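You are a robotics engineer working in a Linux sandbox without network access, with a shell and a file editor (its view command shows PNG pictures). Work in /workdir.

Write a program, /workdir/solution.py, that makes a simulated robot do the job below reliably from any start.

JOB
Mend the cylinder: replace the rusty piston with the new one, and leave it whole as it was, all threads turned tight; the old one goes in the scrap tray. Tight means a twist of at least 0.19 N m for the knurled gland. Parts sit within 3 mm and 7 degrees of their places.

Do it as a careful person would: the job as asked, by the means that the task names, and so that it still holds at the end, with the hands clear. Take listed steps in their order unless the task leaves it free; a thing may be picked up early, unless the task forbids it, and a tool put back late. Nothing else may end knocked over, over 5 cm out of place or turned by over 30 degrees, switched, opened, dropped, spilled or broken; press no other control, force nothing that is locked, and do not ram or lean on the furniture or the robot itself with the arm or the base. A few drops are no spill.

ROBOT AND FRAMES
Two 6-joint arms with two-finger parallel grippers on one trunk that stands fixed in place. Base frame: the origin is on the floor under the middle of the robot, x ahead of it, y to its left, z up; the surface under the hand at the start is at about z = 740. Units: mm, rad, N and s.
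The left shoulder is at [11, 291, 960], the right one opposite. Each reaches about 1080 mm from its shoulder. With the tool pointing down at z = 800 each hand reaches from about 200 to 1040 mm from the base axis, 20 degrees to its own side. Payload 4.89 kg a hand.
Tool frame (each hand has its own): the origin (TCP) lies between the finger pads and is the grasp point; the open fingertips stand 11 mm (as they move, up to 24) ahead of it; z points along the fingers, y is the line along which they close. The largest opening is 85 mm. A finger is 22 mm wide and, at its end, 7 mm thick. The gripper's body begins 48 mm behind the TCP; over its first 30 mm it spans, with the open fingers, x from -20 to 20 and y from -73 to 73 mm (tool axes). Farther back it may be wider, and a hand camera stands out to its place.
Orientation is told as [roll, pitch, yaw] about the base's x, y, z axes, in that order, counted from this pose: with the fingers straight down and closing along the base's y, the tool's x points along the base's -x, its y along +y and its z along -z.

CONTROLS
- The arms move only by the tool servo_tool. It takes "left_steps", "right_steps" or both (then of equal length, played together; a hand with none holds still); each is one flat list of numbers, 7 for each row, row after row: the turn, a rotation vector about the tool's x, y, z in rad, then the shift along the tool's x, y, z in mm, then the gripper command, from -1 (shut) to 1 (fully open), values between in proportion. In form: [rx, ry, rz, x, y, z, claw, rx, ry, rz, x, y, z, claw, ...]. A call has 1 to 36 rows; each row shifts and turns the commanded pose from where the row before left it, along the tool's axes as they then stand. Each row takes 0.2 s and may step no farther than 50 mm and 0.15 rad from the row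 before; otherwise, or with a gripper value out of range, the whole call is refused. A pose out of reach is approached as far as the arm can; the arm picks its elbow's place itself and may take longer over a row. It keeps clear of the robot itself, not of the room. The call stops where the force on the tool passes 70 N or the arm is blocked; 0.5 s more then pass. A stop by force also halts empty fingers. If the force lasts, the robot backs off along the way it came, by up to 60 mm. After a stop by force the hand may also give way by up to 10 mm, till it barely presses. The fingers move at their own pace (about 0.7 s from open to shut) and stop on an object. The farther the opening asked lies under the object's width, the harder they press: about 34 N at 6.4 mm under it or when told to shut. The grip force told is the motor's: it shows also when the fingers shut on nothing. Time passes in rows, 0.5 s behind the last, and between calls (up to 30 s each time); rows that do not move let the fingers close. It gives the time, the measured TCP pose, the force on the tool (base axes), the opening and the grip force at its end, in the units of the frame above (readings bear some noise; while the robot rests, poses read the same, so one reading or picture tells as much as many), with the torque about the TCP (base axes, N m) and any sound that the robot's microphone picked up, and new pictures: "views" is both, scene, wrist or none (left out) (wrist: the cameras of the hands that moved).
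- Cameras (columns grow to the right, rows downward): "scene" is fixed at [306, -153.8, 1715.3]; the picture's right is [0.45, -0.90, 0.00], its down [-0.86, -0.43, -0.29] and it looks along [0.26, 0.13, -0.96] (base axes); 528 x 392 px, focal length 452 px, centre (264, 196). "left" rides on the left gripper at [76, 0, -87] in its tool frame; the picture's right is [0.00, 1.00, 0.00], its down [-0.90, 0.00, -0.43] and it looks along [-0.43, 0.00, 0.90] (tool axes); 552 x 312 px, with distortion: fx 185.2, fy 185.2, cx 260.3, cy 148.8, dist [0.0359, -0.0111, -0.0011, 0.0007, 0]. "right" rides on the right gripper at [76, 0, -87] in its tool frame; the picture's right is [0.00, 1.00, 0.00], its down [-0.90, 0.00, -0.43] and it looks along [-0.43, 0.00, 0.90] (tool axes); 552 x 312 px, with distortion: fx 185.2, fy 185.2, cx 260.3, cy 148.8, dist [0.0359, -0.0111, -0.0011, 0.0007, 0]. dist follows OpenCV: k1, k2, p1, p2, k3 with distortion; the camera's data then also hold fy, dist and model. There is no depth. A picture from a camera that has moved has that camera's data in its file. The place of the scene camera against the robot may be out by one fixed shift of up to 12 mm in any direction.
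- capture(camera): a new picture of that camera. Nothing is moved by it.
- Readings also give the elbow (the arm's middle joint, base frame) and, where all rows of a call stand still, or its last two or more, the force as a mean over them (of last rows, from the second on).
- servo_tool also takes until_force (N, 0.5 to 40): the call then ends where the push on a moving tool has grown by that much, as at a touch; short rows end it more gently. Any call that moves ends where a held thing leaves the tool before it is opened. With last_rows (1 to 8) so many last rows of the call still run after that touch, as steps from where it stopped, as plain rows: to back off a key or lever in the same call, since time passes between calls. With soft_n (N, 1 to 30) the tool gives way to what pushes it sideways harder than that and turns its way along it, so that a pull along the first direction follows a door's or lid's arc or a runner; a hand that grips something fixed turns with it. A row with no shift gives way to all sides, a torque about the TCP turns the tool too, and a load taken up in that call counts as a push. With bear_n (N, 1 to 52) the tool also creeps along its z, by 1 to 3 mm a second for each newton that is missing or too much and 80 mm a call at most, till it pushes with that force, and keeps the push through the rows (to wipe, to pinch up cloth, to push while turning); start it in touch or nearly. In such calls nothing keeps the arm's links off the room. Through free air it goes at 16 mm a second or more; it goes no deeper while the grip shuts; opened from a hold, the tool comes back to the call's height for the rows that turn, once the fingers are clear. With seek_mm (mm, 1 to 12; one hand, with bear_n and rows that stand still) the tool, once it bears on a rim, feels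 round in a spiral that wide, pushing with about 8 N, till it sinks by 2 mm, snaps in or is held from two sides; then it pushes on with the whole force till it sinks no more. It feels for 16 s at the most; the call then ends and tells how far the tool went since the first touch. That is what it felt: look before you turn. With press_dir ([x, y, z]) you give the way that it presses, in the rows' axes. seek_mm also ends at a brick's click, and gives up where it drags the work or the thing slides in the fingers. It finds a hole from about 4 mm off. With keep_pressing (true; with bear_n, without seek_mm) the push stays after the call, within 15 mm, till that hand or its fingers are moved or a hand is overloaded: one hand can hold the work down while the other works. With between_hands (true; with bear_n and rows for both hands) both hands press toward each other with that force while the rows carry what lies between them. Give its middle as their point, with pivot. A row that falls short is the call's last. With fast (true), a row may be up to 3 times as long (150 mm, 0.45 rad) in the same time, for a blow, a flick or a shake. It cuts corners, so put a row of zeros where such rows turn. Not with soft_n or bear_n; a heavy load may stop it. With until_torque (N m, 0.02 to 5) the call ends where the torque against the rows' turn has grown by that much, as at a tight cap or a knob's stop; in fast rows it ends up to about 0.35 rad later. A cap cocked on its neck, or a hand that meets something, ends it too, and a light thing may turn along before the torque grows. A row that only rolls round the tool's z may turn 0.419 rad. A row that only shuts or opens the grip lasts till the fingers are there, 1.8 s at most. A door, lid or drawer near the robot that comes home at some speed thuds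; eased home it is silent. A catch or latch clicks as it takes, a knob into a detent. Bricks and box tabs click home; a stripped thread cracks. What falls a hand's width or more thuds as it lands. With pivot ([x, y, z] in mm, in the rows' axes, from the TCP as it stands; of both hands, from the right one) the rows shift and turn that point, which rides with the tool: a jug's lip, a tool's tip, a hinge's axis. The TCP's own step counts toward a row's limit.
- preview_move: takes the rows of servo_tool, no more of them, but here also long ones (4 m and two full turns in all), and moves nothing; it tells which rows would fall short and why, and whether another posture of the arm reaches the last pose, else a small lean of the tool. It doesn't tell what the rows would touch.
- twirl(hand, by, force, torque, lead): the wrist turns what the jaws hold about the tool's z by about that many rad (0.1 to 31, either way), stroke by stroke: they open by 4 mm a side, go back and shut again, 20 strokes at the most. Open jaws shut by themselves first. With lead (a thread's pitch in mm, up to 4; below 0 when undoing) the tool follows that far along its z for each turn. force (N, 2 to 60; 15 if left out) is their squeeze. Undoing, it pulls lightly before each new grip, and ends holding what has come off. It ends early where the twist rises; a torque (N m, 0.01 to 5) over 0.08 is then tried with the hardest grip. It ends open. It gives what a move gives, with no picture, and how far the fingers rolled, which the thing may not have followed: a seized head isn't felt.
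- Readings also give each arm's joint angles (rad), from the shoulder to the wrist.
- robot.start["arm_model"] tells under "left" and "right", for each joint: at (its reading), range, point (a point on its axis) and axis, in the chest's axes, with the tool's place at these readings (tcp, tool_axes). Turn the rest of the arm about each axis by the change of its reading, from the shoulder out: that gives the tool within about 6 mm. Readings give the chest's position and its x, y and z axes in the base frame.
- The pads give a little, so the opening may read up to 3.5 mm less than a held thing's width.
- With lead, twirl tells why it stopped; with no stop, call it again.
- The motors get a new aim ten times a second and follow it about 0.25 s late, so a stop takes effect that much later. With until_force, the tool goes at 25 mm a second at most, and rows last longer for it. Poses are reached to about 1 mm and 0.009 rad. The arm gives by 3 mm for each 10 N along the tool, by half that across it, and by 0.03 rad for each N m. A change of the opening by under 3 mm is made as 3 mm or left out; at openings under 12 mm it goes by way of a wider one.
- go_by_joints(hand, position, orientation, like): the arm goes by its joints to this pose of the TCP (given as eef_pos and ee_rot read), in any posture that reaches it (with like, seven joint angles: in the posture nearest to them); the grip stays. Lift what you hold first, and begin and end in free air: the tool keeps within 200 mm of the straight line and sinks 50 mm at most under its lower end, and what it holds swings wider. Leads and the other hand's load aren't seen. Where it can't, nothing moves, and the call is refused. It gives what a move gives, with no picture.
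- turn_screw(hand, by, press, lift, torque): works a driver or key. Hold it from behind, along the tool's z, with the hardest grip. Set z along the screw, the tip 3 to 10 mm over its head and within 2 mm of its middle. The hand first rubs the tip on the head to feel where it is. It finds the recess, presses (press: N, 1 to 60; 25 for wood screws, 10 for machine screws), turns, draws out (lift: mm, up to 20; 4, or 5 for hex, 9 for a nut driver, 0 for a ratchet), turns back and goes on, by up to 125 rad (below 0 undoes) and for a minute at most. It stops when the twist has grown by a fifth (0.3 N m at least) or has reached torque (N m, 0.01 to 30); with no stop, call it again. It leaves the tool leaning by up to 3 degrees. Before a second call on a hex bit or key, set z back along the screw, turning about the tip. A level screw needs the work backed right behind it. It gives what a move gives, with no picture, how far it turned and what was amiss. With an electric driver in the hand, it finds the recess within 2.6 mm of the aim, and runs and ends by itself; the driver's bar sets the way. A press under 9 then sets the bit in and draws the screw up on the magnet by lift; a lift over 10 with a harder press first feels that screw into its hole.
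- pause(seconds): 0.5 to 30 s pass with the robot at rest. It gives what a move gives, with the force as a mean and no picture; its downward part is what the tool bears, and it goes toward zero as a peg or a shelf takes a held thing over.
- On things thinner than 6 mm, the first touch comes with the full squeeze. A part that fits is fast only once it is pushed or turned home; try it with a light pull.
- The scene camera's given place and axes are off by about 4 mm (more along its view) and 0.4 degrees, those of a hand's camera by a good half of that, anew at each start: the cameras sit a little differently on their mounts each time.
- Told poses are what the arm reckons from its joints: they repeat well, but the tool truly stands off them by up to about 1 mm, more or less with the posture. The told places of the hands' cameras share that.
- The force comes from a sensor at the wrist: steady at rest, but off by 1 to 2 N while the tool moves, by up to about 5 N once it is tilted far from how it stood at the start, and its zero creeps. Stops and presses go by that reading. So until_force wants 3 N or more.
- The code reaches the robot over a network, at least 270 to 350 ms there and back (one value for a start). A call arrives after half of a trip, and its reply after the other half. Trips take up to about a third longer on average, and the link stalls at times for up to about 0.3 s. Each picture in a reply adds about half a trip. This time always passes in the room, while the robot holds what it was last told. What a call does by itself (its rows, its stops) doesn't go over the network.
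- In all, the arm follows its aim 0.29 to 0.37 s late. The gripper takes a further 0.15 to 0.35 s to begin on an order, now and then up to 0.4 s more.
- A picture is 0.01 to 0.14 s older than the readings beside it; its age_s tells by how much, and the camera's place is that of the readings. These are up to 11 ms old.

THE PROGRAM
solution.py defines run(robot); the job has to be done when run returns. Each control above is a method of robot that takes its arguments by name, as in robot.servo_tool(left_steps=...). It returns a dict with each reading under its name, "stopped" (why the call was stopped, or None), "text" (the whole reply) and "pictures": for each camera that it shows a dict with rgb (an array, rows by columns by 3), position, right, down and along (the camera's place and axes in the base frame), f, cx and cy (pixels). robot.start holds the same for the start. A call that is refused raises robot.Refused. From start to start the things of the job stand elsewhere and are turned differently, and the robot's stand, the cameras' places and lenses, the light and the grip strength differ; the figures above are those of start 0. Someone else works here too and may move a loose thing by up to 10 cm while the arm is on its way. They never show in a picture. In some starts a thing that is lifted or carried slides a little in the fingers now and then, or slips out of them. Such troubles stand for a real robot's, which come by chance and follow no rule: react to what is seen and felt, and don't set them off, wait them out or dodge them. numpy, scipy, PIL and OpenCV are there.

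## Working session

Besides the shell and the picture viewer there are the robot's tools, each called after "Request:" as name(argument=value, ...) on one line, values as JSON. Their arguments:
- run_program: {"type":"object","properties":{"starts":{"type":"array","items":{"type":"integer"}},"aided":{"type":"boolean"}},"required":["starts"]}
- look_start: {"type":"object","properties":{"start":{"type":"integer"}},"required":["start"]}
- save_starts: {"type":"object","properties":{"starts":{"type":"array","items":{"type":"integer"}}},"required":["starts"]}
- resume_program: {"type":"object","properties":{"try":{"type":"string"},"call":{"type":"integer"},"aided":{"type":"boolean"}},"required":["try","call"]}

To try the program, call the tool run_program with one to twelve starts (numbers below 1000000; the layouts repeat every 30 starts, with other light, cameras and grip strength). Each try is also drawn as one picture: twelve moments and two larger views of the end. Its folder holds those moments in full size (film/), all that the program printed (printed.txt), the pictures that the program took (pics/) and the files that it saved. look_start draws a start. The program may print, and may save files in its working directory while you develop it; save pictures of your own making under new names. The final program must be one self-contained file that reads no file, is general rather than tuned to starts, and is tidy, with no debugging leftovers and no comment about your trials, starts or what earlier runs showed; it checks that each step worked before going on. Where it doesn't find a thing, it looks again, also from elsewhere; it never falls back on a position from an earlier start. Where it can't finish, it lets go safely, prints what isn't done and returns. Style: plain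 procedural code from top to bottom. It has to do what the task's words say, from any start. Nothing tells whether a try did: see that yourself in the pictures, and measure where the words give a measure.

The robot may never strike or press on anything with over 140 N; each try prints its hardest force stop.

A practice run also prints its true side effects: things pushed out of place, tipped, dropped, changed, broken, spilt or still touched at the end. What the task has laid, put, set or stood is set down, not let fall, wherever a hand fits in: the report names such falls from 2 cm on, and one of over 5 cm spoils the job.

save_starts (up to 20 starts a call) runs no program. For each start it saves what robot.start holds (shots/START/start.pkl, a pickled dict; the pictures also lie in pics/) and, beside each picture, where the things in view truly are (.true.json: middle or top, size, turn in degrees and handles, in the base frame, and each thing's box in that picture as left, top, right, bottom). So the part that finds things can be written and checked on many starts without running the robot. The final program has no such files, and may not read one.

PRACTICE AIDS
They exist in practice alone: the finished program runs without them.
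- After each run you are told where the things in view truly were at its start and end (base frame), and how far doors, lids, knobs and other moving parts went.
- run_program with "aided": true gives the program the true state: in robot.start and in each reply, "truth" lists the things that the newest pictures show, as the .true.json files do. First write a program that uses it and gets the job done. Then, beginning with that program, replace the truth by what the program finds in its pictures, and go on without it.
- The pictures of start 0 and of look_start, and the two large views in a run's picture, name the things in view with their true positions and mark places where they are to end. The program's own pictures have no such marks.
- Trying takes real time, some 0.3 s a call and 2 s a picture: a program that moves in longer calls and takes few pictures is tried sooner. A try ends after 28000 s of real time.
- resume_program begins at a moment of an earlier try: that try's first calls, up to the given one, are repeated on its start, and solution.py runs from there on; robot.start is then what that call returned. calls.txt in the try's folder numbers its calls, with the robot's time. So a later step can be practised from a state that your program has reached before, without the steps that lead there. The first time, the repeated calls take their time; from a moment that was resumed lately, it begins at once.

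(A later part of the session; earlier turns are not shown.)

```bash
cd /workdir && cat dev/build.sh && wc -l dev/*.py && cat dev/a_vision.py
```

```text
#!/bin/sh
cd /workdir; cat dev/a_vision.py dev/b_motion.py dev/c_job.py "$@" > solution.py; python3 -c "import ast;ast.parse(open('solution.py').read())" && wc -l solution.py
   284 dev/a_vision.py
   143 dev/b_motion.py
   381 dev/c_job.py
    13 dev/ds.py
    20 dev/e1.py
    18 dev/e2.py
    11 dev/e3.py
    18 dev/e4.py
    36 dev/e5.py
    11 dev/e6.py
    31 dev/e7.py
    55 dev/e8.py
   124 dev/e9.py
    67 dev/hook.py
    40 dev/lib0.py
    50 dev/lib1.py
    10 dev/mont.py
    16 dev/ov.py
     9 dev/p1.py
    21 dev/p2.py
    24 dev/p3.py
    15 dev/p4.py
    21 dev/p5.py
   716 dev/sol_015.py
    21 dev/t1.py
    17 dev/t2.py
    10 dev/t3.py
    28 dev/t4.py
    23 dev/t5.py
    26 dev/t6.py
    19 dev/t7.py
    21 dev/t8.py
    11 dev/v1.py
   111 dev/vis.py
    12 dev/x1.py
    37 dev/x2.py
    21 dev/x3.py
  2491 total
"""Mend the air cylinder: swap the rusty piston for the new one.

The right hand does the work and its camera does the looking. The guard and the gland come
off and are set aside, the pistons are swapped, the stop sleeve moves over to the new piston,
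the gland and the guard go back on, and the rusty piston goes in the scrap tray.

A "place" is [x, y, z, yaw, tilt] of the middle of a thing's foot. Units: mm, rad, N, N m.
"""
from collections import namedtuple

import cv2
import numpy as np
from scipy.ndimage import map_coordinates
from scipy.spatial.distance import cdist
from scipy.spatial.transform import Rotation as Rot

TABLE = 740.0
TRAVEL = 935.0                      # height at which an empty hand clears all the parts
SHOULDER = np.array([60.0, -420.0])
LOOKOUTS = [(470, -40, 1130), (520, -260, 1070), (480, 170, 1070), (370, -80, 1070), (640, -40, 1080)]
GRID = np.mgrid[240:900:5, -480:440:5].astype(float)
SPOTS = GRID.reshape(2, -1).T       # where things are looked for and set down
DOWN = np.diag([-1.0, 1.0, -1.0])
X, Y, Z, YAW, TILT = np.eye(5)
LEAN = np.pi / 6                    # a hand that leans this much gets past a rod and reaches farther
CORE = 10.5                         # from a part's foot to the middle of its widest drum
GAP = 24.0                          # by how much the open fingers are wider than a part
THREAD = 18.7                       # turn of the gland from resting on the barrel to tight
TIGHT = 0.33                        # twist to end on: the 0.19 asked for, thread friction and a margin
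SEEN = 0.28                         # least contrast that counts as seeing a thing

hand = {}                           # the right hand: its readings, its aim and what it holds
where = {}                          # loose thing -> place
riding = {}                         # part -> (what it sits on, height above that one's foot)
paper = np.zeros(len(SPOTS))        # for each spot, how high a leaflet stands there


class Stuck(Exception):
    """A step could not be done."""


class Dropped(Exception):
    """The held part has left the fingers."""


# ---------------------------------------------------------------- shapes

def prism(corners, bottom, top):
    """Edge samples of an upright prism: point, normals of the two faces that meet there, weight."""
    ahead = np.roll(corners, -1, axis=0)
    width = np.linalg.norm(ahead - corners, axis=1)
    ones = np.ones(len(corners))
    side = np.cross(np.c_[ahead - corners, 0 * ones], [0, 0, 1]) / width[:, None]
    behind = np.roll(side, 1, axis=0)
    bend = np.maximum(np.linalg.norm(np.cross(side, behind), axis=1), 0.1)
    edges = [np.c_[(corners + ahead) / 2, z * ones, side, np.outer(ones, [0, 0, up]), width]
             for z, up in ((bottom, -1), (top, 1))]
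    levels = int(np.ceil((top - bottom) / 8))
    pitch = (top - bottom) / levels
    edges += [np.c_[corners, (bottom + pitch * (level + 0.5)) * ones, side, behind, pitch / bend]
              for level in range(levels)]
    return np.vstack(edges)


def drum(radius, bottom, top):
    angles = np.arange(24) * np.pi / 12
    return prism(radius * np.c_[np.cos(angles), np.sin(angles)], bottom, top)


def block(length, width, height):
    corners = np.array([[-1, -1], [1, -1], [1, 1], [-1, 1], [-1, -1]]) * [length / 2, width / 2]
    sides = [np.linspace(a, b, 10, endpoint=False) for a, b in zip(corners, corners[1:])]
    return prism(np.vstack(sides), 0, height)


PLATE, TUBE, TRAY = block(84.5, 68.5, 10), drum(23, 10, 88), block(97, 168, 30)
CAP, KNURL, BOSS, RING = drum(9.4, 1.5, 22), drum(28, 1, 20), drum(12.8, 22, 30), drum(13.7, 1, 19.5)
HEAD, CROWN, ROD = drum(20, 1.5, 19.5), drum(18.8, 18.5, 19.5), drum(5.6, 40, 125.5)

SOLIDS = {"barrel": [PLATE, TUBE], "tray": [TRAY], "guard": [CAP], "gland": [KNURL, BOSS], "sleeve": [RING],
          "rusty piston": [HEAD, ROD], "new piston": [HEAD, ROD]}

# The ways a thing can rest on the table: its tilt, the height of its foot, and how it looks then.
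# A look is a list of solids, each with its colour and its share of the score.
Rest = namedtuple("Rest", "tilt height look")
RESTS = {
    "barrel": [Rest(0, 0, [(PLATE, "dull", 1)])],
    "tray": [Rest(0, 0, [(TRAY, "red", 1)])],
    "guard": [Rest(0, 0, [(CAP, "red", 1), (drum(6, 22, 23), "dark", -0.3)]),
              Rest(np.pi / 2, 9.5, [(CAP, "red", 1)]),
              Rest(np.pi, 23, [(CAP, "red", 0.8), (drum(6, 0, 1), "dark", 0.3)])],
    "gland": [Rest(0, 0, [(KNURL, "dull", 0.5), (BOSS, "yellow", 0.5)]),
              Rest(np.pi / 2, 28, [(KNURL, "dull", 0.7), (BOSS, "yellow", 0.3)]),
              Rest(np.pi, 31, [(KNURL, "dull", 0.7)])],
    "sleeve": [Rest(0, 0, [(RING, "yellow", 1)]), Rest(np.pi / 2, 14, [(RING, "yellow", 1)])],
    "rusty piston": [Rest(0, 0, [(HEAD, "dull", 0.5), (ROD, "rust", 0.5)]),
                     Rest(1.69, 21.8, [(HEAD, "dull", 0.5), (ROD, "rust", 0.5)])],
    "new piston": [Rest(0, 0, [(HEAD, "dull", 0.5), (CROWN, "white", 0.5)]),
                   Rest(1.69, 21.8, [(HEAD, "dull", 0.6), (ROD, "solid", 0.4)])],
}

# width: across the grip; grip: height of the TCP above the part's foot; girth: of its widest drum;
# slide: how far it can slide down in the fingers and still be held;
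# entry, seat: height of its foot above the table where it meets the cylinder and where it is let go.
PARTS = {
    "guard": dict(width=19, grip=27, girth=19, slide=20, entry=148, seat=130),
    "gland": dict(width=56, grip=28, girth=56, slide=15, entry=138, seat=80.5),
    "sleeve": dict(width=28, grip=30, girth=28, slide=18, entry=148, seat=81),
    "rusty piston": dict(width=12, grip=95, girth=39, slide=55, entry=88, seat=22),
    "new piston": dict(width=12, grip=95, girth=39, slide=55, entry=88, seat=22),
}


def turn_of(place):
    return Rot.from_euler("ZY", place[..., 3:]).as_matrix()


def place_of(name):
    if name not in riding:
        return where[name]
    carrier, height = riding[name]
    place = place_of(carrier)
    return place + np.r_[height * turn_of(place)[:, 2], 0, 0]


def core_of(place):
    """The middle of a part's widest drum."""
    return place[:3] + CORE * turn_of(place)[:, 2]


def resting(spot, yaw=0.0, rest=Rest(0, 0, [])):
    """The place of a thing that rests on the table with its core over a spot."""
    back = CORE * np.sin(rest.tilt)
    return np.array([spot[0] - back * np.cos(yaw), spot[1] - back * np.sin(yaw), TABLE + rest.height, yaw, rest.tilt])


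def base_of(name):
    """The loose thing that a part sits on, or else the part itself."""
    return base_of(riding[name][0]) if name in riding else name


def known_solids(*but):
    """Points on each solid of the known things, without the named ones and what sits on them."""
    return [edges[:, :3] @ turn_of(place_of(name)).T + place_of(name)[:3] for name in [*where, *riding]
            if name not in but and base_of(name) in set(where) - set(but) for edges in SOLIDS[name]]


def obstacles(*but):
    return np.vstack(known_solids(*but) + [np.c_[SPOTS, TABLE + paper][paper > 0][::5], np.zeros(3)])


# ---------------------------------------------------------------- seeing

def ramp(value, low, high):
    return np.clip((value - low) / (high - low), 0, 1)


def colours(rgb):
    """Soft colour masks. They are taken against the green mat, which cancels cast and exposure."""
    image = rgb.astype(np.float32) + 3
    r, g, b = image.transpose(2, 0, 1)
    greenness = np.where(g > 50, g * g / (r * b), 0)
    mat = np.median(image[greenness >= np.percentile(greenness, 65)], axis=0)
    r, g, b = (image / mat).transpose(2, 0, 1)
    warm, cool, light = (r - g) / (r + g), (b - g) / (b + g), (r + g + b) / 3
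    solid = np.maximum(ramp(np.hypot(warm, cool), 0.025, 0.085), ramp(light, 0.45, 0.25))
    masks = {
        "solid": solid,
        "dull": solid * ramp(warm, 0.45, 0.33),
        "white": solid * ramp(light, 1.1, 1.7),
        "dark": ramp(r, 1.3, 0.8),
        "red": ramp(warm, 0.25, 0.48) * ramp(cool, -0.35, -0.2),
        "yellow": ramp(cool, -0.15, -0.4) * ramp(warm, 0.5, 0.4),
        "rust": ramp(warm, 0.08, 0.25) * ramp(warm, 0.55, 0.45) * ramp(cool, 0.0, -0.1),
    }
    return {name: cv2.GaussianBlur(mask, (0, 0), 1.1) for name, mask in masks.items()}


def snap(robot):
    picture = robot.capture(camera="right")["pictures"]["right"]
    return {**picture, **colours(picture["rgb"])}


def pixels(view, points):
    x, y, z = ((points - view["position"]) @ np.c_[view["right"], view["down"], view["along"]]).T
    x, y = x / np.maximum(z, 1), y / np.maximum(z, 1)
    k1, k2, p1, p2, k3 = view["dist"]
    rr = np.minimum(x * x + y * y, 4)
    scale = 1 + rr * (k1 + rr * (k2 + rr * k3))
    u = view["cx"] + view["f"] * (x * scale + 2 * p1 * x * y + p2 * (rr + 2 * x * x))
    v = view["cy"] + view["fy"] * (y * scale + 2 * p2 * x * y + p1 * (rr + 2 * y * y))
    return np.array([v, u]) - 0.5


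def shade(view, mask, points):
    """What a mask of the picture shows at these points; nan outside the picture."""
    return map_coordinates(mask, pixels(view, points), order=1, cval=np.nan)


def at_height(height):
    return np.c_[SPOTS, np.full(len(SPOTS), height)]


def depth_in(region):
    """For each spot, how far it lies inside a region of spots."""
    return 5 * cv2.distanceTransform(region.reshape(GRID.shape[1:]).astype(np.uint8), cv2.DIST_L2, 5).ravel()


def map_leaflets(picture):
    """Note where big white sheets stand; they lean back from their feet."""
    white = (colours(picture["rgb"])["white"] > 0.5).astype(np.uint8)
    white = cv2.morphologyEx(white, cv2.MORPH_OPEN, np.ones((2, 2)))
    sheets = np.zeros(white.shape, np.float32)
    for outline in cv2.findContours(white, cv2.RETR_EXTERNAL, cv2.CHAIN_APPROX_SIMPLE)[0]:
        if cv2.contourArea(outline) > 3000:
            cv2.fillConvexPoly(sheets, cv2.convexHull(outline), 1)
    hidden = shade(picture, sheets, at_height(TABLE)) > 0.5
    paper[:] = np.minimum(4 * depth_in(hidden | (paper > 0)), 270)


def contrast(view, look, places, band=0.0):
    """For each place, how much more of its colours lies just inside the look's outlines than outside."""
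    turns = turn_of(places)
    eyes = np.einsum("nji,nj->ni", turns, view["position"] - places[:, :3])
    total = 0
    for edges, colour, share in look:
        points, first, second, length = edges[:, :3], edges[:, 3:6], edges[:, 6:9], edges[:, 9]
        a = (points * first).sum(1) - eyes @ first.T
        b = (points * second).sum(1) - eyes @ second.T
        n, i = np.nonzero(a * b < 0)        # outline: one face looks toward the eye, the other away
        distance = np.linalg.norm(points[i] - eyes[n], axis=1)
        out = np.abs(b[n, i, None]) * first[i] + np.abs(a[n, i, None]) * second[i]
        size = np.linalg.norm(out, axis=1)
        out *= (np.maximum(band, 1.4 * distance / view["f"]) / size)[:, None]
        out = np.einsum("nij,nj->ni", turns[n], out)
        at = np.einsum("nij,nj->ni", turns[n], points[i]) + places[n, :3]
        step = np.nan_to_num(shade(view, view[colour], at - out) - shade(view, view[colour], at + out))
        weight = length[i] * size / distance
        total += share * np.bincount(n, weight * step, len(places)) / np.bincount(n, weight, len(places))
    return total


def fit(view, look, place, spans):
    """The best place within about these spans of a guess, and its contrast."""
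    grid = np.stack(np.meshgrid(*[np.linspace(-1, 1, 5)] * len(spans)), -1).reshape(-1, len(spans)) @ spans
    for scale in 0.55 ** np.arange(7):
        places = place + scale * grid
        scores = contrast(view, look, places, 3 * scale)
        place = places[scores.argmax()]
    return place, scores.max()


def search(view, name, rest, near=None, radius=30):
    """The best place for a thing in one of its rests, near a spot or anywhere, and its contrast."""
    look = rest.look
    mask = cv2.dilate(view[look[0][1]], np.ones((5, 5)))
    if near is None:
        for points in known_solids(name, "tray"):
            outline = cv2.convexHull(pixels(view, points)[::-1].T.astype(np.int32))
            cv2.polylines(cv2.fillConvexPoly(mask, outline, 0), [outline], True, 0, 9)
        if name == "barrel":            # what sits on it tells it from other plates
            looks = [look] + [[(edges + riding[part][1] * np.eye(10)[2], *more) for edges, *more in RESTS[part][0].look]
                              for part in ("gland", "guard") if part in riding]
            look = [(edges, colour, share / len(looks)) for solids in looks for edges, colour, share in solids]
    wanted = paper == 0 if near is None else np.linalg.norm(SPOTS - near, axis=1) < radius
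    spots = SPOTS[wanted & (shade(view, mask, at_height(core_of(resting(np.zeros(2), 0, rest))[2])) > 0.4)]
    if not len(spots):
        return np.zeros(5), 0.0
    if name not in PARTS:
        yaws = np.arange(14) * np.pi / 14
    elif 0 < rest.tilt < np.pi:
        yaws = np.arange(0, 2 * np.pi, 0.08 if "piston" in name else 0.3)
    else:
        yaws = [0]
    spans = [7 * X, 7 * Y] + [0.12 * YAW] * (len(yaws) > 1)
    places = np.array([resting(spot, yaw, rest) for spot in spots for yaw in yaws])
    scores = np.concatenate([contrast(view, look, chunk, 4)
                             for chunk in np.array_split(places, 1 + len(places) // 2000)])
    found = []
    while len(found) < 4 and scores.max() > -1:
        best = places[scores.argmax()]
        found.append(fit(view, look, best, spans))
        scores[np.linalg.norm(places[:, :2] - best[:2], axis=1) < 20] = -1
    return max(found, key=lambda item: item[1])
```

```bash
cd /workdir && cat dev/b_motion.py
```

```text
# ---------------------------------------------------------------- moving

def attitude(yaw, lean=0.0):
    """Tool axes; a positive lean tips the fingers forward and brings the camera down."""
    return Rot.from_euler("ZY", [yaw, -lean]).as_matrix() @ DOWN


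def note(reply):
    """Take in a reply. The aim, from which rows count, is kept within the arm's play of the reading."""
    point = np.array(reply["right_eef_pos"], float)
    axes = Rot.from_euler("xyz", reply["right_ee_rot"]).as_matrix() @ DOWN
    stray = Rot.from_matrix(hand.get("aim_axes", axes) @ axes.T).as_rotvec()
    aim_axes = Rot.from_rotvec(np.clip(stray, -0.006, 0.006)).as_matrix() @ axes
    middle = reply["right_joint angles"][0]         # yaw at the middle of the wrist's travel
    yaw = np.arctan2(-aim_axes[0, 1], aim_axes[1, 1])
    hand.update(point=point, axes=axes, aim_axes=aim_axes, middle=middle,
                aim=point + np.clip(hand.get("aim", point) - point, -0.7, 0.7),
                yaw=middle + (yaw - middle + np.pi) % (2 * np.pi) - np.pi, lean=np.arcsin(-axes[2, 0]),
                push=reply["right_wrist_force"][2], twist=reply["right_torque"][2],
                opening=reply["right_opening"])


def play(robot, rows, **options):
    """Run rows of [turn, shift]; gives why they were stopped, or None."""
    for first in range(0, len(rows), 36):
        batch = np.array(rows[first:first + 36], float)
        steps = np.c_[batch, np.full(len(batch), hand["jaws"] / 42.5 - 1)]
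        reply = robot.servo_tool(right_steps=steps.ravel().tolist(), views="none", **options)
        for row in batch:
            hand["aim"] = hand["aim"] + hand["aim_axes"] @ row[3:]
            hand["aim_axes"] = hand["aim_axes"] @ Rot.from_rotvec(row[:3]).as_matrix()
        note(reply)
        if hand["held"] and ("left the tool" in (reply["stopped"] or "")
                             or hand["opening"] < hand["width"] - 6):
            raise Dropped
        if reply["stopped"]:
            return reply["stopped"]
    return None


def move(robot, point, yaw=None, lean=None, step=30.0, **options):
    """Go in a straight line; tells whether the touch that options ask for ended it."""
    if yaw is None:
        yaw, lean = hand["yaw"], hand["wanted_lean"]
    goal = np.r_[point, yaw, lean]
    hand["wanted_lean"] = lean
    for _ in range(2):
        start = np.r_[hand["aim"], hand["yaw"], hand["lean"]]
        count = max(np.linalg.norm((goal - start)[:3]) / step, np.abs(goal - start)[3:].sum() / 0.13, 1)
        at, axes, rows = hand["aim"], hand["aim_axes"], []
        for pose in np.linspace(start, goal, int(np.ceil(count)) + 1)[1:]:
            turned = attitude(*pose[3:])
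            rows.append(np.r_[Rot.from_matrix(axes.T @ turned).as_rotvec(), axes.T @ (pose[:3] - at)])
            at, axes = pose[:3], turned
        stopped = play(robot, rows, **options)
        if stopped and not options:
            raise Stuck(f"the arm was stopped ({stopped})")
        if stopped or np.linalg.norm(hand["point"] - point) < 2:
            return bool(stopped)
    if np.linalg.norm(hand["point"] - point) > 6:
        raise Stuck("a place is out of the arm's reach")
    return False


def shift_up(robot, by, **options):
    return move(robot, hand["aim"] + [0, 0, by], **options)


def roll(robot, by, **options):
    """Turn the upright hand about its axis, anticlockwise as seen from above."""
    count = max(int(np.ceil(abs(by) / 0.3)), 1)
    return play(robot, [np.zeros(6)] * (3 if options else 0) + [[0, 0, -by / count, 0, 0, 0]] * count, **options)


def jaws(robot, opening):
    hand["jaws"] = opening
    play(robot, [np.zeros(6)])


def let_go(robot, opening):
    """Open the fingers and rise clear of the parts."""
    hand.update(held=None, hold=np.zeros(3))
    jaws(robot, opening)
    shift_up(robot, max(TRAVEL - hand["aim"][2], 0), step=15)


def hover(robot, spot, yaw, lean=0.0):
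    """Rise above all that is in the way and bring the hand, or the foot of what it holds, over a spot."""
    things = obstacles(hand["held"])
    in_way = cdist(things[:, :2], np.linspace(hand["aim"][:2], spot, 40)).min(axis=1) < 50
    hang = hand["point"][2] - foot()[2] + (PARTS[hand["held"]]["slide"] if hand["held"] else 25)
    height = max(TRAVEL, things[in_way, 2].max(initial=TABLE) + hang + 6)
    if hand["aim"][2] < height - 2:
        shift_up(robot, height - hand["aim"][2], step=15)
    move(robot, np.r_[spot - (attitude(yaw, lean) @ hand["hold"])[:2], height], yaw, lean)


def foot():
    """Where the foot of the held part is."""
    return hand["point"] + hand["axes"] @ hand["hold"]


def lower(robot, height, force=5.0):
    """Lower the held part's foot to a height, the last stretch slowly; tells whether it touched."""
    drop = foot()[2] - height
    if drop > 30 and shift_up(robot, 26 - drop, until_force=force):
        return True
    return shift_up(robot, height - foot()[2], step=2, until_force=force)


def clasp(robot, point, yaw, lean, width):
    """Come down with open fingers and shut them; tells whether they hold something this wide."""
    hand["jaws"] = opening = width + GAP
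    hover(robot, point[:2], yaw, lean)
    if not move(robot, point, until_force=6):
        jaws(robot, 0)
        if abs(hand["opening"] - width) < 4:
            hand["width"] = width
            return True
    let_go(robot, opening)
    return False


def clearance(things, point, axes, width):
    """The room between some points and the hand, which is open round something this wide."""
    finger = (width + GAP) / 2
    balls = np.array([[x, side * y, z, radius] for side in (-1, 1) for x, y, z, radius in (
        (0, finger + 2, 10, 12), (0, finger + 12, -20, 16), (0, 52, -60, 22), (0, 15, -65, 22),
        (76, 20, -95, 26), (0, 0, -120, 45), (0, 0, -180, 50), (0, 20, -240, 55), (100, 30, -240, 60))])
    return (cdist(point + balls[:, :3] @ axes.T, things) - balls[:, 3:]).min()


def roomy_yaw(point, hold, lean, width, *ignored):
    """The yaw nearest to straight ahead at which the hand, holding something at a point, has room."""
    things = obstacles(*ignored)

    def merit(yaw):
        axes = attitude(yaw, lean)
        return min(clearance(things, point - axes @ hold, axes, width), 15) - abs(yaw)

    return max(np.arange(-1.5, 2.3, 0.25), key=merit)
```

```bash
cd /workdir && cat dev/c_job.py && cat dev/hook.py && cat dev/sum.sh && cat dev/x2.py
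```

```text
# ---------------------------------------------------------------- finding things

def look_from(robot, point):
    """A view of the table from high up."""
    if hand["aim"][2] < point[2] - 40:
        shift_up(robot, point[2] - 40 - hand["aim"][2])
    if not hand["held"]:
        hand["jaws"] = 85
    move(robot, np.array(point, float), 0.0, 0.0, step=45)
    return snap(robot)


def look_round(robot, names, first=0):
    """Search the whole table for things, from one lookout after another."""
    best = dict.fromkeys(names, SEEN)
    for point in np.roll(LOOKOUTS, -first, axis=0):
        view = look_from(robot, point)
        for name in names:
            for rest in RESTS[name]:
                place, score = search(view, name, rest)
                if score > best[name]:
                    best[name], where[name] = score, place
        if min(best.values()) > 0.48:
            return
    for name in names:
        if best[name] == SEEN:
            raise Stuck(f"the {name} is nowhere to be seen")


def look_twice(robot, spot):
    """Two views of a spot from opposite sides; the errors of the camera cancel in their mean."""
    if not hand["held"]:
        hand["jaws"] = 70
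    hover(robot, spot, -np.pi / 2)
    first = snap(robot)
    roll(robot, np.pi)
    return first, snap(robot)


def locate(robot, name):
    """Measure where and how a thing rests."""
    for attempt in range(6):
        guess = core_of(where[name])[:2]
        views = look_twice(robot, guess)
        fits = [[search(view, name, rest, guess) for view in views] + [rest] for rest in RESTS[name]]
        (one, first), (two, second), rest = max(fits, key=lambda fit: fit[0][1] + fit[1][1])
        middle = (core_of(one) + core_of(two))[:2] / 2
        if min(first, second) < SEEN or np.linalg.norm(core_of(one) - core_of(two)) > 22:
            look_round(robot, [name], attempt)
            continue
        where[name] = resting(middle, (one if first > second else two)[3], rest)
        if np.linalg.norm(middle - guess) < 12:
            return views
    raise Stuck(f"the {name} can't be made out")


def room_on_table(robot):
    """For each spot, how far the mat is clear round it."""
    view = look_from(robot, LOOKOUTS[0])
    clear = shade(view, view["solid"], at_height(TABLE)) < 0.6
    clear &= cdist(SPOTS, obstacles()[::4, :2]).min(axis=1) > 5
    clear &= SPOTS[:, 0] > SPOTS[clear, 0].min() + 50          # keep away from the table's edge
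    return depth_in(clear) * (np.linalg.norm(SPOTS - SHOULDER, axis=1) < 780)


def free_spot(robot):
    """A clear spot near the cylinder."""
    merit = np.minimum(room_on_table(robot), 80) - 0.08 * np.linalg.norm(SPOTS - where["barrel"][:2], axis=1)
    return SPOTS[merit.argmax()]


def free_stretch(robot, name):
    """A clear spot, and a heading in which the hand has room to swing low over it."""
    room = room_on_table(robot)
    things = obstacles(name)[::3]
    choices = []
    room *= abs(np.linalg.norm(SPOTS - SHOULDER, axis=1) - 550) < 100
    for index in np.flatnonzero(room > min(0.6 * room.max(), 45))[::7]:
        spot = SPOTS[index]
        outward = np.arctan2(*(spot - SHOULDER)[::-1])
        for heading in outward + np.linspace(-1.1, 1.1, 7):
            wrist = spot + 210 * np.array([np.cos(heading), np.sin(heading)])
            gap = min(clearance(things, np.r_[spot, TABLE + 30], attitude(heading, lean), PARTS[name]["girth"])
                      for lean in (-1.0, 0.7))
            merit = min(room[index], 70) + 2 * min(gap, 30) - 0.02 * np.linalg.norm(spot - place_of(name)[:2])
            if np.linalg.norm(wrist - SHOULDER) < 800 and wrist[1] > spot[1] - 60:
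                choices.append((merit, *spot, heading))
    if not choices:
        raise Stuck(f"there is no room to stand the {name} up")
    _, *spot, heading = max(choices)
    return np.array(spot), heading


# ---------------------------------------------------------------- standing up what has toppled

def wrap(angle):
    return (angle + np.pi) % (2 * np.pi) - np.pi


def pinch_of(name):
    """Where, in tool axes, the very tips of the fingers hold a part's widest drum."""
    return np.array([-2.5, 0, 21 - 13 * (PARTS[name]["girth"] / 85) ** 2])


def lay_out(robot, name, spot, heading):
    """Carry a toppled part to a spot and lay it with its top toward a heading."""
    place, girth = where[name], PARTS[name]["girth"]
    point = core_of(place) + [0, 0, pinch_of(name)[2] - 0.2 * girth]
    turn = wrap(heading - place[3])
    yaw = wrap(2 * place[3] + turn) / 2 - turn / 2
    if place[4] == np.pi:
        yaw, turn = roomy_yaw(point, np.zeros(3), 0.0, girth, name), 0.0
    if clasp(robot, point, np.clip(yaw, -2.8, 2.8), 0.0, girth):
        hand.update(held=name, hold=np.array([0, 0, hand["point"][2] - TABLE]))
        set_down(robot, spot, np.clip(yaw + turn, -2.8, 2.8))
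        where[name] = resting(spot, heading, Rest(place[4], place[2] - TABLE, []))


def tip_up(robot, name, heading):
    """Give a toppled part a quarter turn toward upright, by swinging the hand about its fingertips."""
    place, pinch = where[name], pinch_of(name)
    core = core_of(place)
    rest = [rest for rest in RESTS[name] if rest.tilt < place[4]][-1]
    first, last = np.array([-0.6, 0.4]) * (place[4] - rest.tilt)
    if clasp(robot, core - attitude(heading, first) @ pinch, heading, first, PARTS[name]["girth"]):
        hand.update(held=name, hold=pinch)
        shift_up(robot, 25, step=10)
        move(robot, core + [0, 0, 35] - attitude(heading, last) @ pinch, heading, last)
        where[name] = resting(core, heading, rest)
        lower(robot, core_of(where[name])[2] - 8, 4)
        let_go(robot, hand["width"] + GAP)


def stand_up(robot, name):
    spot, heading = free_stretch(robot, name)
    for _ in range(8):
        place = where[name]
        askew = wrap(place[3] - heading) if place[4] < np.pi else 0.0
        if "piston" not in name:
            askew = wrap(2 * askew) / 2
        if abs(askew) > 0.4 or np.linalg.norm(core_of(place)[:2] - spot) > 30:
            lay_out(robot, name, spot, heading)
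        else:
            tip_up(robot, name, heading + askew)
        locate(robot, name)
        if not where[name][4]:
            return
    raise Stuck(f"the {name} can't be stood up")


# ---------------------------------------------------------------- handling parts

def grasp(robot, name, lean=0.0):
    """Shut the fingers on a part where it stands or sits."""
    part, base = PARTS[name], base_of(name)
    hold = attitude(0, lean).T @ [10 * np.sin(lean), 0, -part["grip"]]
    for _ in range(3):
        locate(robot, base)
        if where[base][4]:
            stand_up(robot, base)
        point = place_of(name)[:3]
        yaw = roomy_yaw(point, hold, lean, part["width"], base)
        if clasp(robot, point - attitude(yaw, lean) @ hold, yaw, lean, part["width"]):
            return
    raise Stuck(f"the {name} can't be gripped")


def take(robot, name, lean=0.0):
    grasp(robot, name, lean)
    where[name] = place_of(name)
    riding.pop(name, None)
    hand.update(held=name, hold=hand["axes"].T @ (where[name][:3] - hand["point"]) * [1, 0, 1])


def set_down(robot, spot, yaw=None, lean=0.0):
    name = hand["held"]
    if yaw is None:
        yaw = roomy_yaw(np.r_[spot, TABLE], hand["hold"], lean, hand["width"], name)
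    hover(robot, spot, yaw, lean)
    if not lower(robot, TABLE - 15) or foot()[2] > TABLE + PARTS[name]["slide"] + 8:
        raise Stuck(f"the {name} can't be set down")
    where[name] = resting(spot)
    let_go(robot, hand["width"] + GAP)


def set_aside(robot, name):
    for _ in range(5):
        try:
            spot = free_spot(robot)
            take(robot, name)
            set_down(robot, spot)
            return
        except Dropped:
            find_dropped(robot)
    raise Stuck(f"the {name} keeps slipping")


def seat_of(name):
    return ("new piston", 20) if name == "sleeve" else ("barrel", PARTS[name]["seat"])


def insert(robot, lean):
    """Lower the held part into or onto the cylinder, feeling round for the way; tells whether it is home."""
    name = hand["held"]
    part = PARTS[name]
    axis = where["barrel"][:2]
    yaw = roomy_yaw(np.r_[axis, TABLE + part["seat"]], hand["hold"], lean, part["width"], name, "barrel")
    hover(robot, axis, yaw, lean)
    along, across = attitude(yaw)[:2, 0], attitude(yaw)[:2, 1]
    above = hand["aim"].copy()
    for a, b in ((0, 0), (2, 0), (-2, 0), (0, 2), (0, -2), (4, 0), (-4, 0)):
        move(robot, np.r_[above[:2] + a * along + b * across, hand["aim"][2]], yaw, lean)
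        if not lower(robot, TABLE + part["entry"] - 8, 7):
            lower(robot, TABLE + part["seat"] - (name != "sleeve") * 6)
        if foot()[2] < TABLE + part["entry"] - 8:
            return True
        shift_up(robot, 24)
    return False


def install(robot, name, lean=0.0):
    for _ in range(5):
        try:
            locate(robot, "barrel")
            take(robot, name, lean)
            origin = where[name][:2]
            if insert(robot, lean):
                del where[name]
                riding[name] = seat_of(name)
                let_go(robot, hand["width"] + GAP)
                return
            set_down(robot, origin, lean=lean)
        except Dropped:
            find_dropped(robot)
    raise Stuck(f"the {name} won't go in")


def find_dropped(robot):
    name = hand["held"]
    print(f"The {name} slipped out of the fingers.")
    where[name] = resting(foot())
    let_go(robot, hand["width"] + GAP)
    if np.linalg.norm((where[name] - where["barrel"])[:2]) < 5:
        del where[name]
        riding[name] = seat_of(name)


# ---------------------------------------------------------------- the thread

def regrip(robot, yaw, height):
    """Let go of the gland, wind the wrist to a yaw and grip again; gives the twist read while free."""
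    if hand["push"] > 3:
        play(robot, [[0, 0, 0, 0, 0, -0.45 * hand["push"]]])
    if hand["opening"] < 64:
        jaws(robot, 70)
    move(robot, np.r_[where["barrel"][:2], TABLE + height + PARTS["gland"]["grip"]], step=5)
    roll(robot, yaw - hand["yaw"])
    zero = hand["twist"]
    jaws(robot, 0)
    if abs(hand["opening"] - PARTS["gland"]["width"]) > 4:
        raise Stuck("the gland isn't between the fingers")
    return zero


def unscrew(robot):
    """Undo the gland. The barrel stands free, so the hand presses it on the table while it turns."""
    grasp(robot, "gland")
    zero = hand["twist"]
    for _ in range(4):
        roll(robot, 0.4, bear_n=20)
        if abs(hand["twist"] - zero) < 0.17:
            break
    else:
        raise Stuck("the gland doesn't come loose")
    for stroke in range(7):
        regrip(robot, hand["middle"] - 2.6, 76.5 + min(1.2 * stroke, 4))
        roll(robot, 5.2, bear_n=5)
        if stroke >= 3:
            regrip(robot, 0.0, PARTS["gland"]["seat"])
            fast = shift_up(robot, 8, step=2, until_force=7)
            shift_up(robot, -12, step=2, until_force=5 + 6 * fast)
            if not fast:
                riding["gland"] = seat_of("gland")
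                let_go(robot, 80)
                return
    raise Stuck("the gland doesn't come off its thread")


def screw_tight(robot):
    """Run the gland down in long strokes, then tighten it in small steps."""
    turned = 0.0
    grasp(robot, "gland")
    for stroke in range(4):
        regrip(robot, hand["middle"] + 2.4, PARTS["gland"]["seat"] - 1.1 * stroke)
        start = hand["yaw"]
        stopped = roll(robot, -(THREAD - 0.7) / 4, bear_n=6, until_torque=0.13)
        turned += start - hand["yaw"]
        if stopped:
            break
    for stroke in range(5):
        zero = regrip(robot, hand["middle"] + 2.4, 79)
        twists = [0, 0]
        while hand["yaw"] > hand["middle"] - 2.4:
            step = 0.07 if twists[-1] > 0.1 else 0.14
            play(robot, [[0, 0, step, 0, 0, 0], np.zeros(6), np.zeros(6)], bear_n=13)
            turned += step
            twists.append(hand["twist"] - zero)
            if twists[-1] > TIGHT or 0.28 < twists[-3] > twists[-1] - 0.02:
                play(robot, [[0, 0, 0, 0, 0, -0.45 * hand["push"]]])
                let_go(robot, 80)
                riding["gland"] = ("barrel", 76)
                if turned < THREAD - 4:
                    raise Stuck("the gland went tight before it was home")
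                return
    raise Stuck("the gland doesn't get tight")


# ---------------------------------------------------------------- the job

def scrap(robot, name):
    for _ in range(5):
        try:
            take(robot, name, LEAN)
            for _ in range(4):
                spot = where["tray"][:2]
                hover(robot, spot, np.arctan2(*(spot - SHOULDER)[::-1]), LEAN)
                place, score = search(snap(robot), "tray", RESTS["tray"][0], spot, 140)
                if score < SEEN:
                    look_round(robot, ["tray"])
                    continue
                where["tray"] = place
                if np.linalg.norm(place[:2] - spot) < 15:
                    break
            else:
                raise Stuck("the tray can't be made out")
            set_down(robot, spot, hand["yaw"], LEAN)
            return
        except Dropped:
            find_dropped(robot)
    raise Stuck(f"the {name} keeps slipping")


def park_left_arm(robot):
    start = np.array(robot.start["left_eef_pos"], float)
    axes = Rot.from_euler("xyz", robot.start["left_ee_rot"]).as_matrix() @ DOWN
    row = np.r_[0, 0, 0, axes.T @ ([450, 520, 1120] - start) / 16, 1]
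    note(robot.servo_tool(left_steps=np.tile(row, 16).tolist(), views="none"))


def begin(robot):
    hand.clear()
    where.clear()
    riding.clear()
    paper[:] = 0
    hand.update(held=None, hold=np.zeros(3), jaws=85, wanted_lean=0.0)
    riding.update({"guard": ("barrel", 130), "gland": ("barrel", 76),
                   "rusty piston": ("barrel", 22), "sleeve": ("rusty piston", 20)})
    for camera in ("left", "right"):
        map_leaflets(robot.start["pictures"][camera])
    park_left_arm(robot)
    look_round(robot, ["barrel", "new piston", "tray"])


def run(robot):
    try:
        begin(robot)
        set_aside(robot, "guard")
        unscrew(robot)
        set_aside(robot, "gland")
        set_aside(robot, "rusty piston")
        install(robot, "new piston")
        install(robot, "sleeve", LEAN)
        install(robot, "gland")
        screw_tight(robot)
        install(robot, "guard")
        scrap(robot, "rusty piston")
        look_from(robot, LOOKOUTS[0])
    except Stuck as trouble:
        print("Not done:", trouble)


# ---- dev hook
import sys, pickle, traceback
np.set_printoptions(suppress=True, precision=1, linewidth=200)
TN={'barrel':'cylinder barrel','tray':'scrap tray','new piston':'new piston','guard':'thread guard','gland':'knurled gland','sleeve':'stop sleeve','rusty piston':'rusty piston'}
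_LOG=[]; _K={}; _T={'t':0,'depth':0,'tag':'','calls':0}
def _fmt(a):
    if isinstance(a,np.ndarray): return str(np.round(a,2).tolist())
    if isinstance(a,float): return '%.2f'%a
    if isinstance(a,dict): return ''
    return str(a)
def _trace(name,after=None):
    f=globals()[name]
    def g(*a,**k):
        args=[x for x in a if not hasattr(x,'servo_tool')]
        print('%6.1f #%d'%(_T['t'],_T['calls']),'  '*_T['depth']+name,*map(_fmt,args)); _T['depth']+=1; old=_T['tag']; _T['tag']=name+' '+' '.join(x for x in args if isinstance(x,str))
        try: r=f(*a,**k)
        finally: _T['depth']-=1; _T['tag']=old
        if after: print('           '+'  '*_T['depth'],'->',after(r,*args))
        return r
    globals()[name]=g
def _err(n):
    t=_K.get(TN[n]); p=place_of(n)
    return '%s yaw %.0f tilt %.0f'%(p[:2],np.degrees(p[3]),np.degrees(p[4]))+(' err %s true %s/%s'%((p[:3]+turn_of(p)[:,2]*t['size'][2]/2)[:2]-t['centre'][:2],t['yaw'],t['tilt']) if t else '')
_note=note
def note(reply):
    _T['t']=reply['clock']; _note(reply)
    h=[l for l in reply['text'].split('\n') if l.startswith('heard')]
    if h: print('           HEARD',h)
_play=play
def play(robot,rows,**o):
    _T['calls']+=-(-len(rows)//36)
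    if 'sabotage' in globals(): rows=sabotage(robot,rows,o)
    r=_play(robot,rows,**o)
    if r or 'bear_n' in o: print('           '+'  '*_T['depth'],'.',(r or '')[:14],o,'p',hand['point'],'foot %.1f'%(foot()[2]-TABLE),'yaw %.2f push %.1f twist %.2f op %.1f'%(hand['yaw'],hand['push'],hand['twist'],hand['opening']))
    return r
def snap(robot):
    r=robot.capture(camera='right'); pic=r['pictures']['right']; _T['calls']+=1
    for t in r.get('truth') or []:
        if 'centre' in t: _K[t['name']]=t
    _LOG.append(dict(tag=_T['tag'],pic=pic,known=dict(_K),truth=r.get('truth'),where=dict(where),riding=dict(riding),hand=dict(hand),t=_T['t']))
    if hand['held'] and TN[hand['held']] in [t['name'] for t in r.get('truth') or []]:
        t=_K[TN[hand['held']]]; d=np.r_[t['centre'][:2],t['foot_top_z'][0]]-foot()
        if np.linalg.norm(d)>2.5 and hand['held']!='sleeve' and 0: print('           INHAND',hand['held'],d,'tilt',t['tilt'])
    return {**pic,**colours(pic['rgb'])}
_search=search
_SC=[]
def search(view,name,*a,**k):
    r=_search(view,name,*a,**k); _SC.append(r[1]); return r
def _sc():
    s=' '.join('%.2f'%x for x in _SC[-6:]); _SC.clear(); return s
for _n in 'set_aside install scrap unscrew screw_tight find_dropped set_down stand_up lay_out tip_up'.split():
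    if _n in globals(): _trace(_n)
_trace('locate',lambda r,n,*a:'pic %d '%(len(_LOG)-2)+_err(n)+' | '+_sc()); _trace('free_spot',lambda r:r); _trace('free_stretch',lambda r,*a:r); _trace('look_round',lambda r,ns,*a:[_err(n) for n in ns]+[_sc()])
_trace('take',lambda r,*a:'hold %s yaw %.2f op %.1f'%(hand['hold'],hand['yaw'],hand['opening'])); _trace('insert',lambda r,*a:r)
_clasp=clasp
def clasp(*a):
    r=_clasp(*a)
    if not r: print('           MISSED')
    return r
_run=run
def run(robot):
    out=sys.stdout; sys.stdout=open('log.txt','w',buffering=1)
    try: _run(robot)
    except Exception: traceback.print_exc(file=sys.stdout)
    finally: print('END',_T['t']); pickle.dump(_LOG,open('log.pkl','wb')); sys.stdout=out
#!/bin/sh
# summary of a batch
for d in /workdir/runs/$1_start*; do echo "== $(basename $d) $(tail -1 $d/log.txt)"; grep "HEARD\|INHAND\|slipped\|Not done\|Error\|None\|look_round.*\] [0-9]\|-> False" $d/log.txt | cut -c1-130 | sed 's/  */ /g'; grep "bear_n': 13" $d/log.txt | tail -1 | sed 's/  */ /g'; done


# ---- dev: topple things and stand them up
rng=np.random.default_rng()
def raw_turn(robot,name,heading,z):
    core=np.r_[core_of(where[name])[:2],TABLE+z]; pinch=pinch_of(name)
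    if clasp(robot, core - attitude(heading, -.94) @ pinch, heading, -.94, PARTS[name]["girth"]):
        hand.update(held=name, hold=pinch); shift_up(robot,25,step=10)
        move(robot, core + [0, 0, 45] - attitude(heading, .63) @ pinch, heading, .63)
        lower(robot,TABLE,4); let_go(robot,hand['width']+GAP)
def spill(robot,name,lean,z):
    spot,heading=free_stretch(robot,name)
    take(robot,name,LEAN if name=='sleeve' else 0.); yaw=heading+rng.uniform(-.5,.5)
    hover(robot,spot,yaw,lean); move(robot,hand['aim']+[0,0,TABLE+z-foot()[2]]); where[name]=resting(spot)
    let_go(robot,hand['width']+GAP); look_from(robot,LOOKOUTS[0]); look_from(robot,np.r_[spot,1030])
    t=_K.get(TN[name]); print('SPILT',name,t)
    if t and name!='sleeve' and 'piston' not in name: where[name]=resting(t['centre'])
def run(robot):
    begin(robot); set_aside(robot,'guard'); unscrew(robot); set_aside(robot,'gland'); set_aside(robot,'rusty piston')
    def attempt(f):
        try: f()
        except Dropped: find_dropped(robot)
        except Stuck as e:
            print('STUCK',e); let_go(robot,85)
    def up(name):
        locate(robot,name)
        if where[name][4]: stand_up(robot,name)
    def gland():
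        spot,heading=free_stretch(robot,'gland'); take(robot,'gland'); set_down(robot,spot); locate(robot,'gland')
        raw_turn(robot,'gland',heading,10.5); locate(robot,'gland'); raw_turn(robot,'gland',heading,28); up('gland'); set_aside(robot,'gland')
    def guard():
        spot,heading=free_stretch(robot,'guard'); take(robot,'guard'); set_down(robot,spot); locate(robot,'guard')
        raw_turn(robot,'guard',heading,11); locate(robot,'guard'); up('guard'); set_aside(robot,'guard')
    attempt(guard); attempt(gland)
    attempt(lambda:(spill(robot,'new piston',-.9,25),up('new piston'),set_aside(robot,'new piston')))
    attempt(lambda:(spill(robot,'sleeve',-.75,30),up('sleeve'),set_aside(robot,'sleeve')))
    attempt(lambda:(spill(robot,'rusty piston',-.9,25),up('rusty piston')))
```

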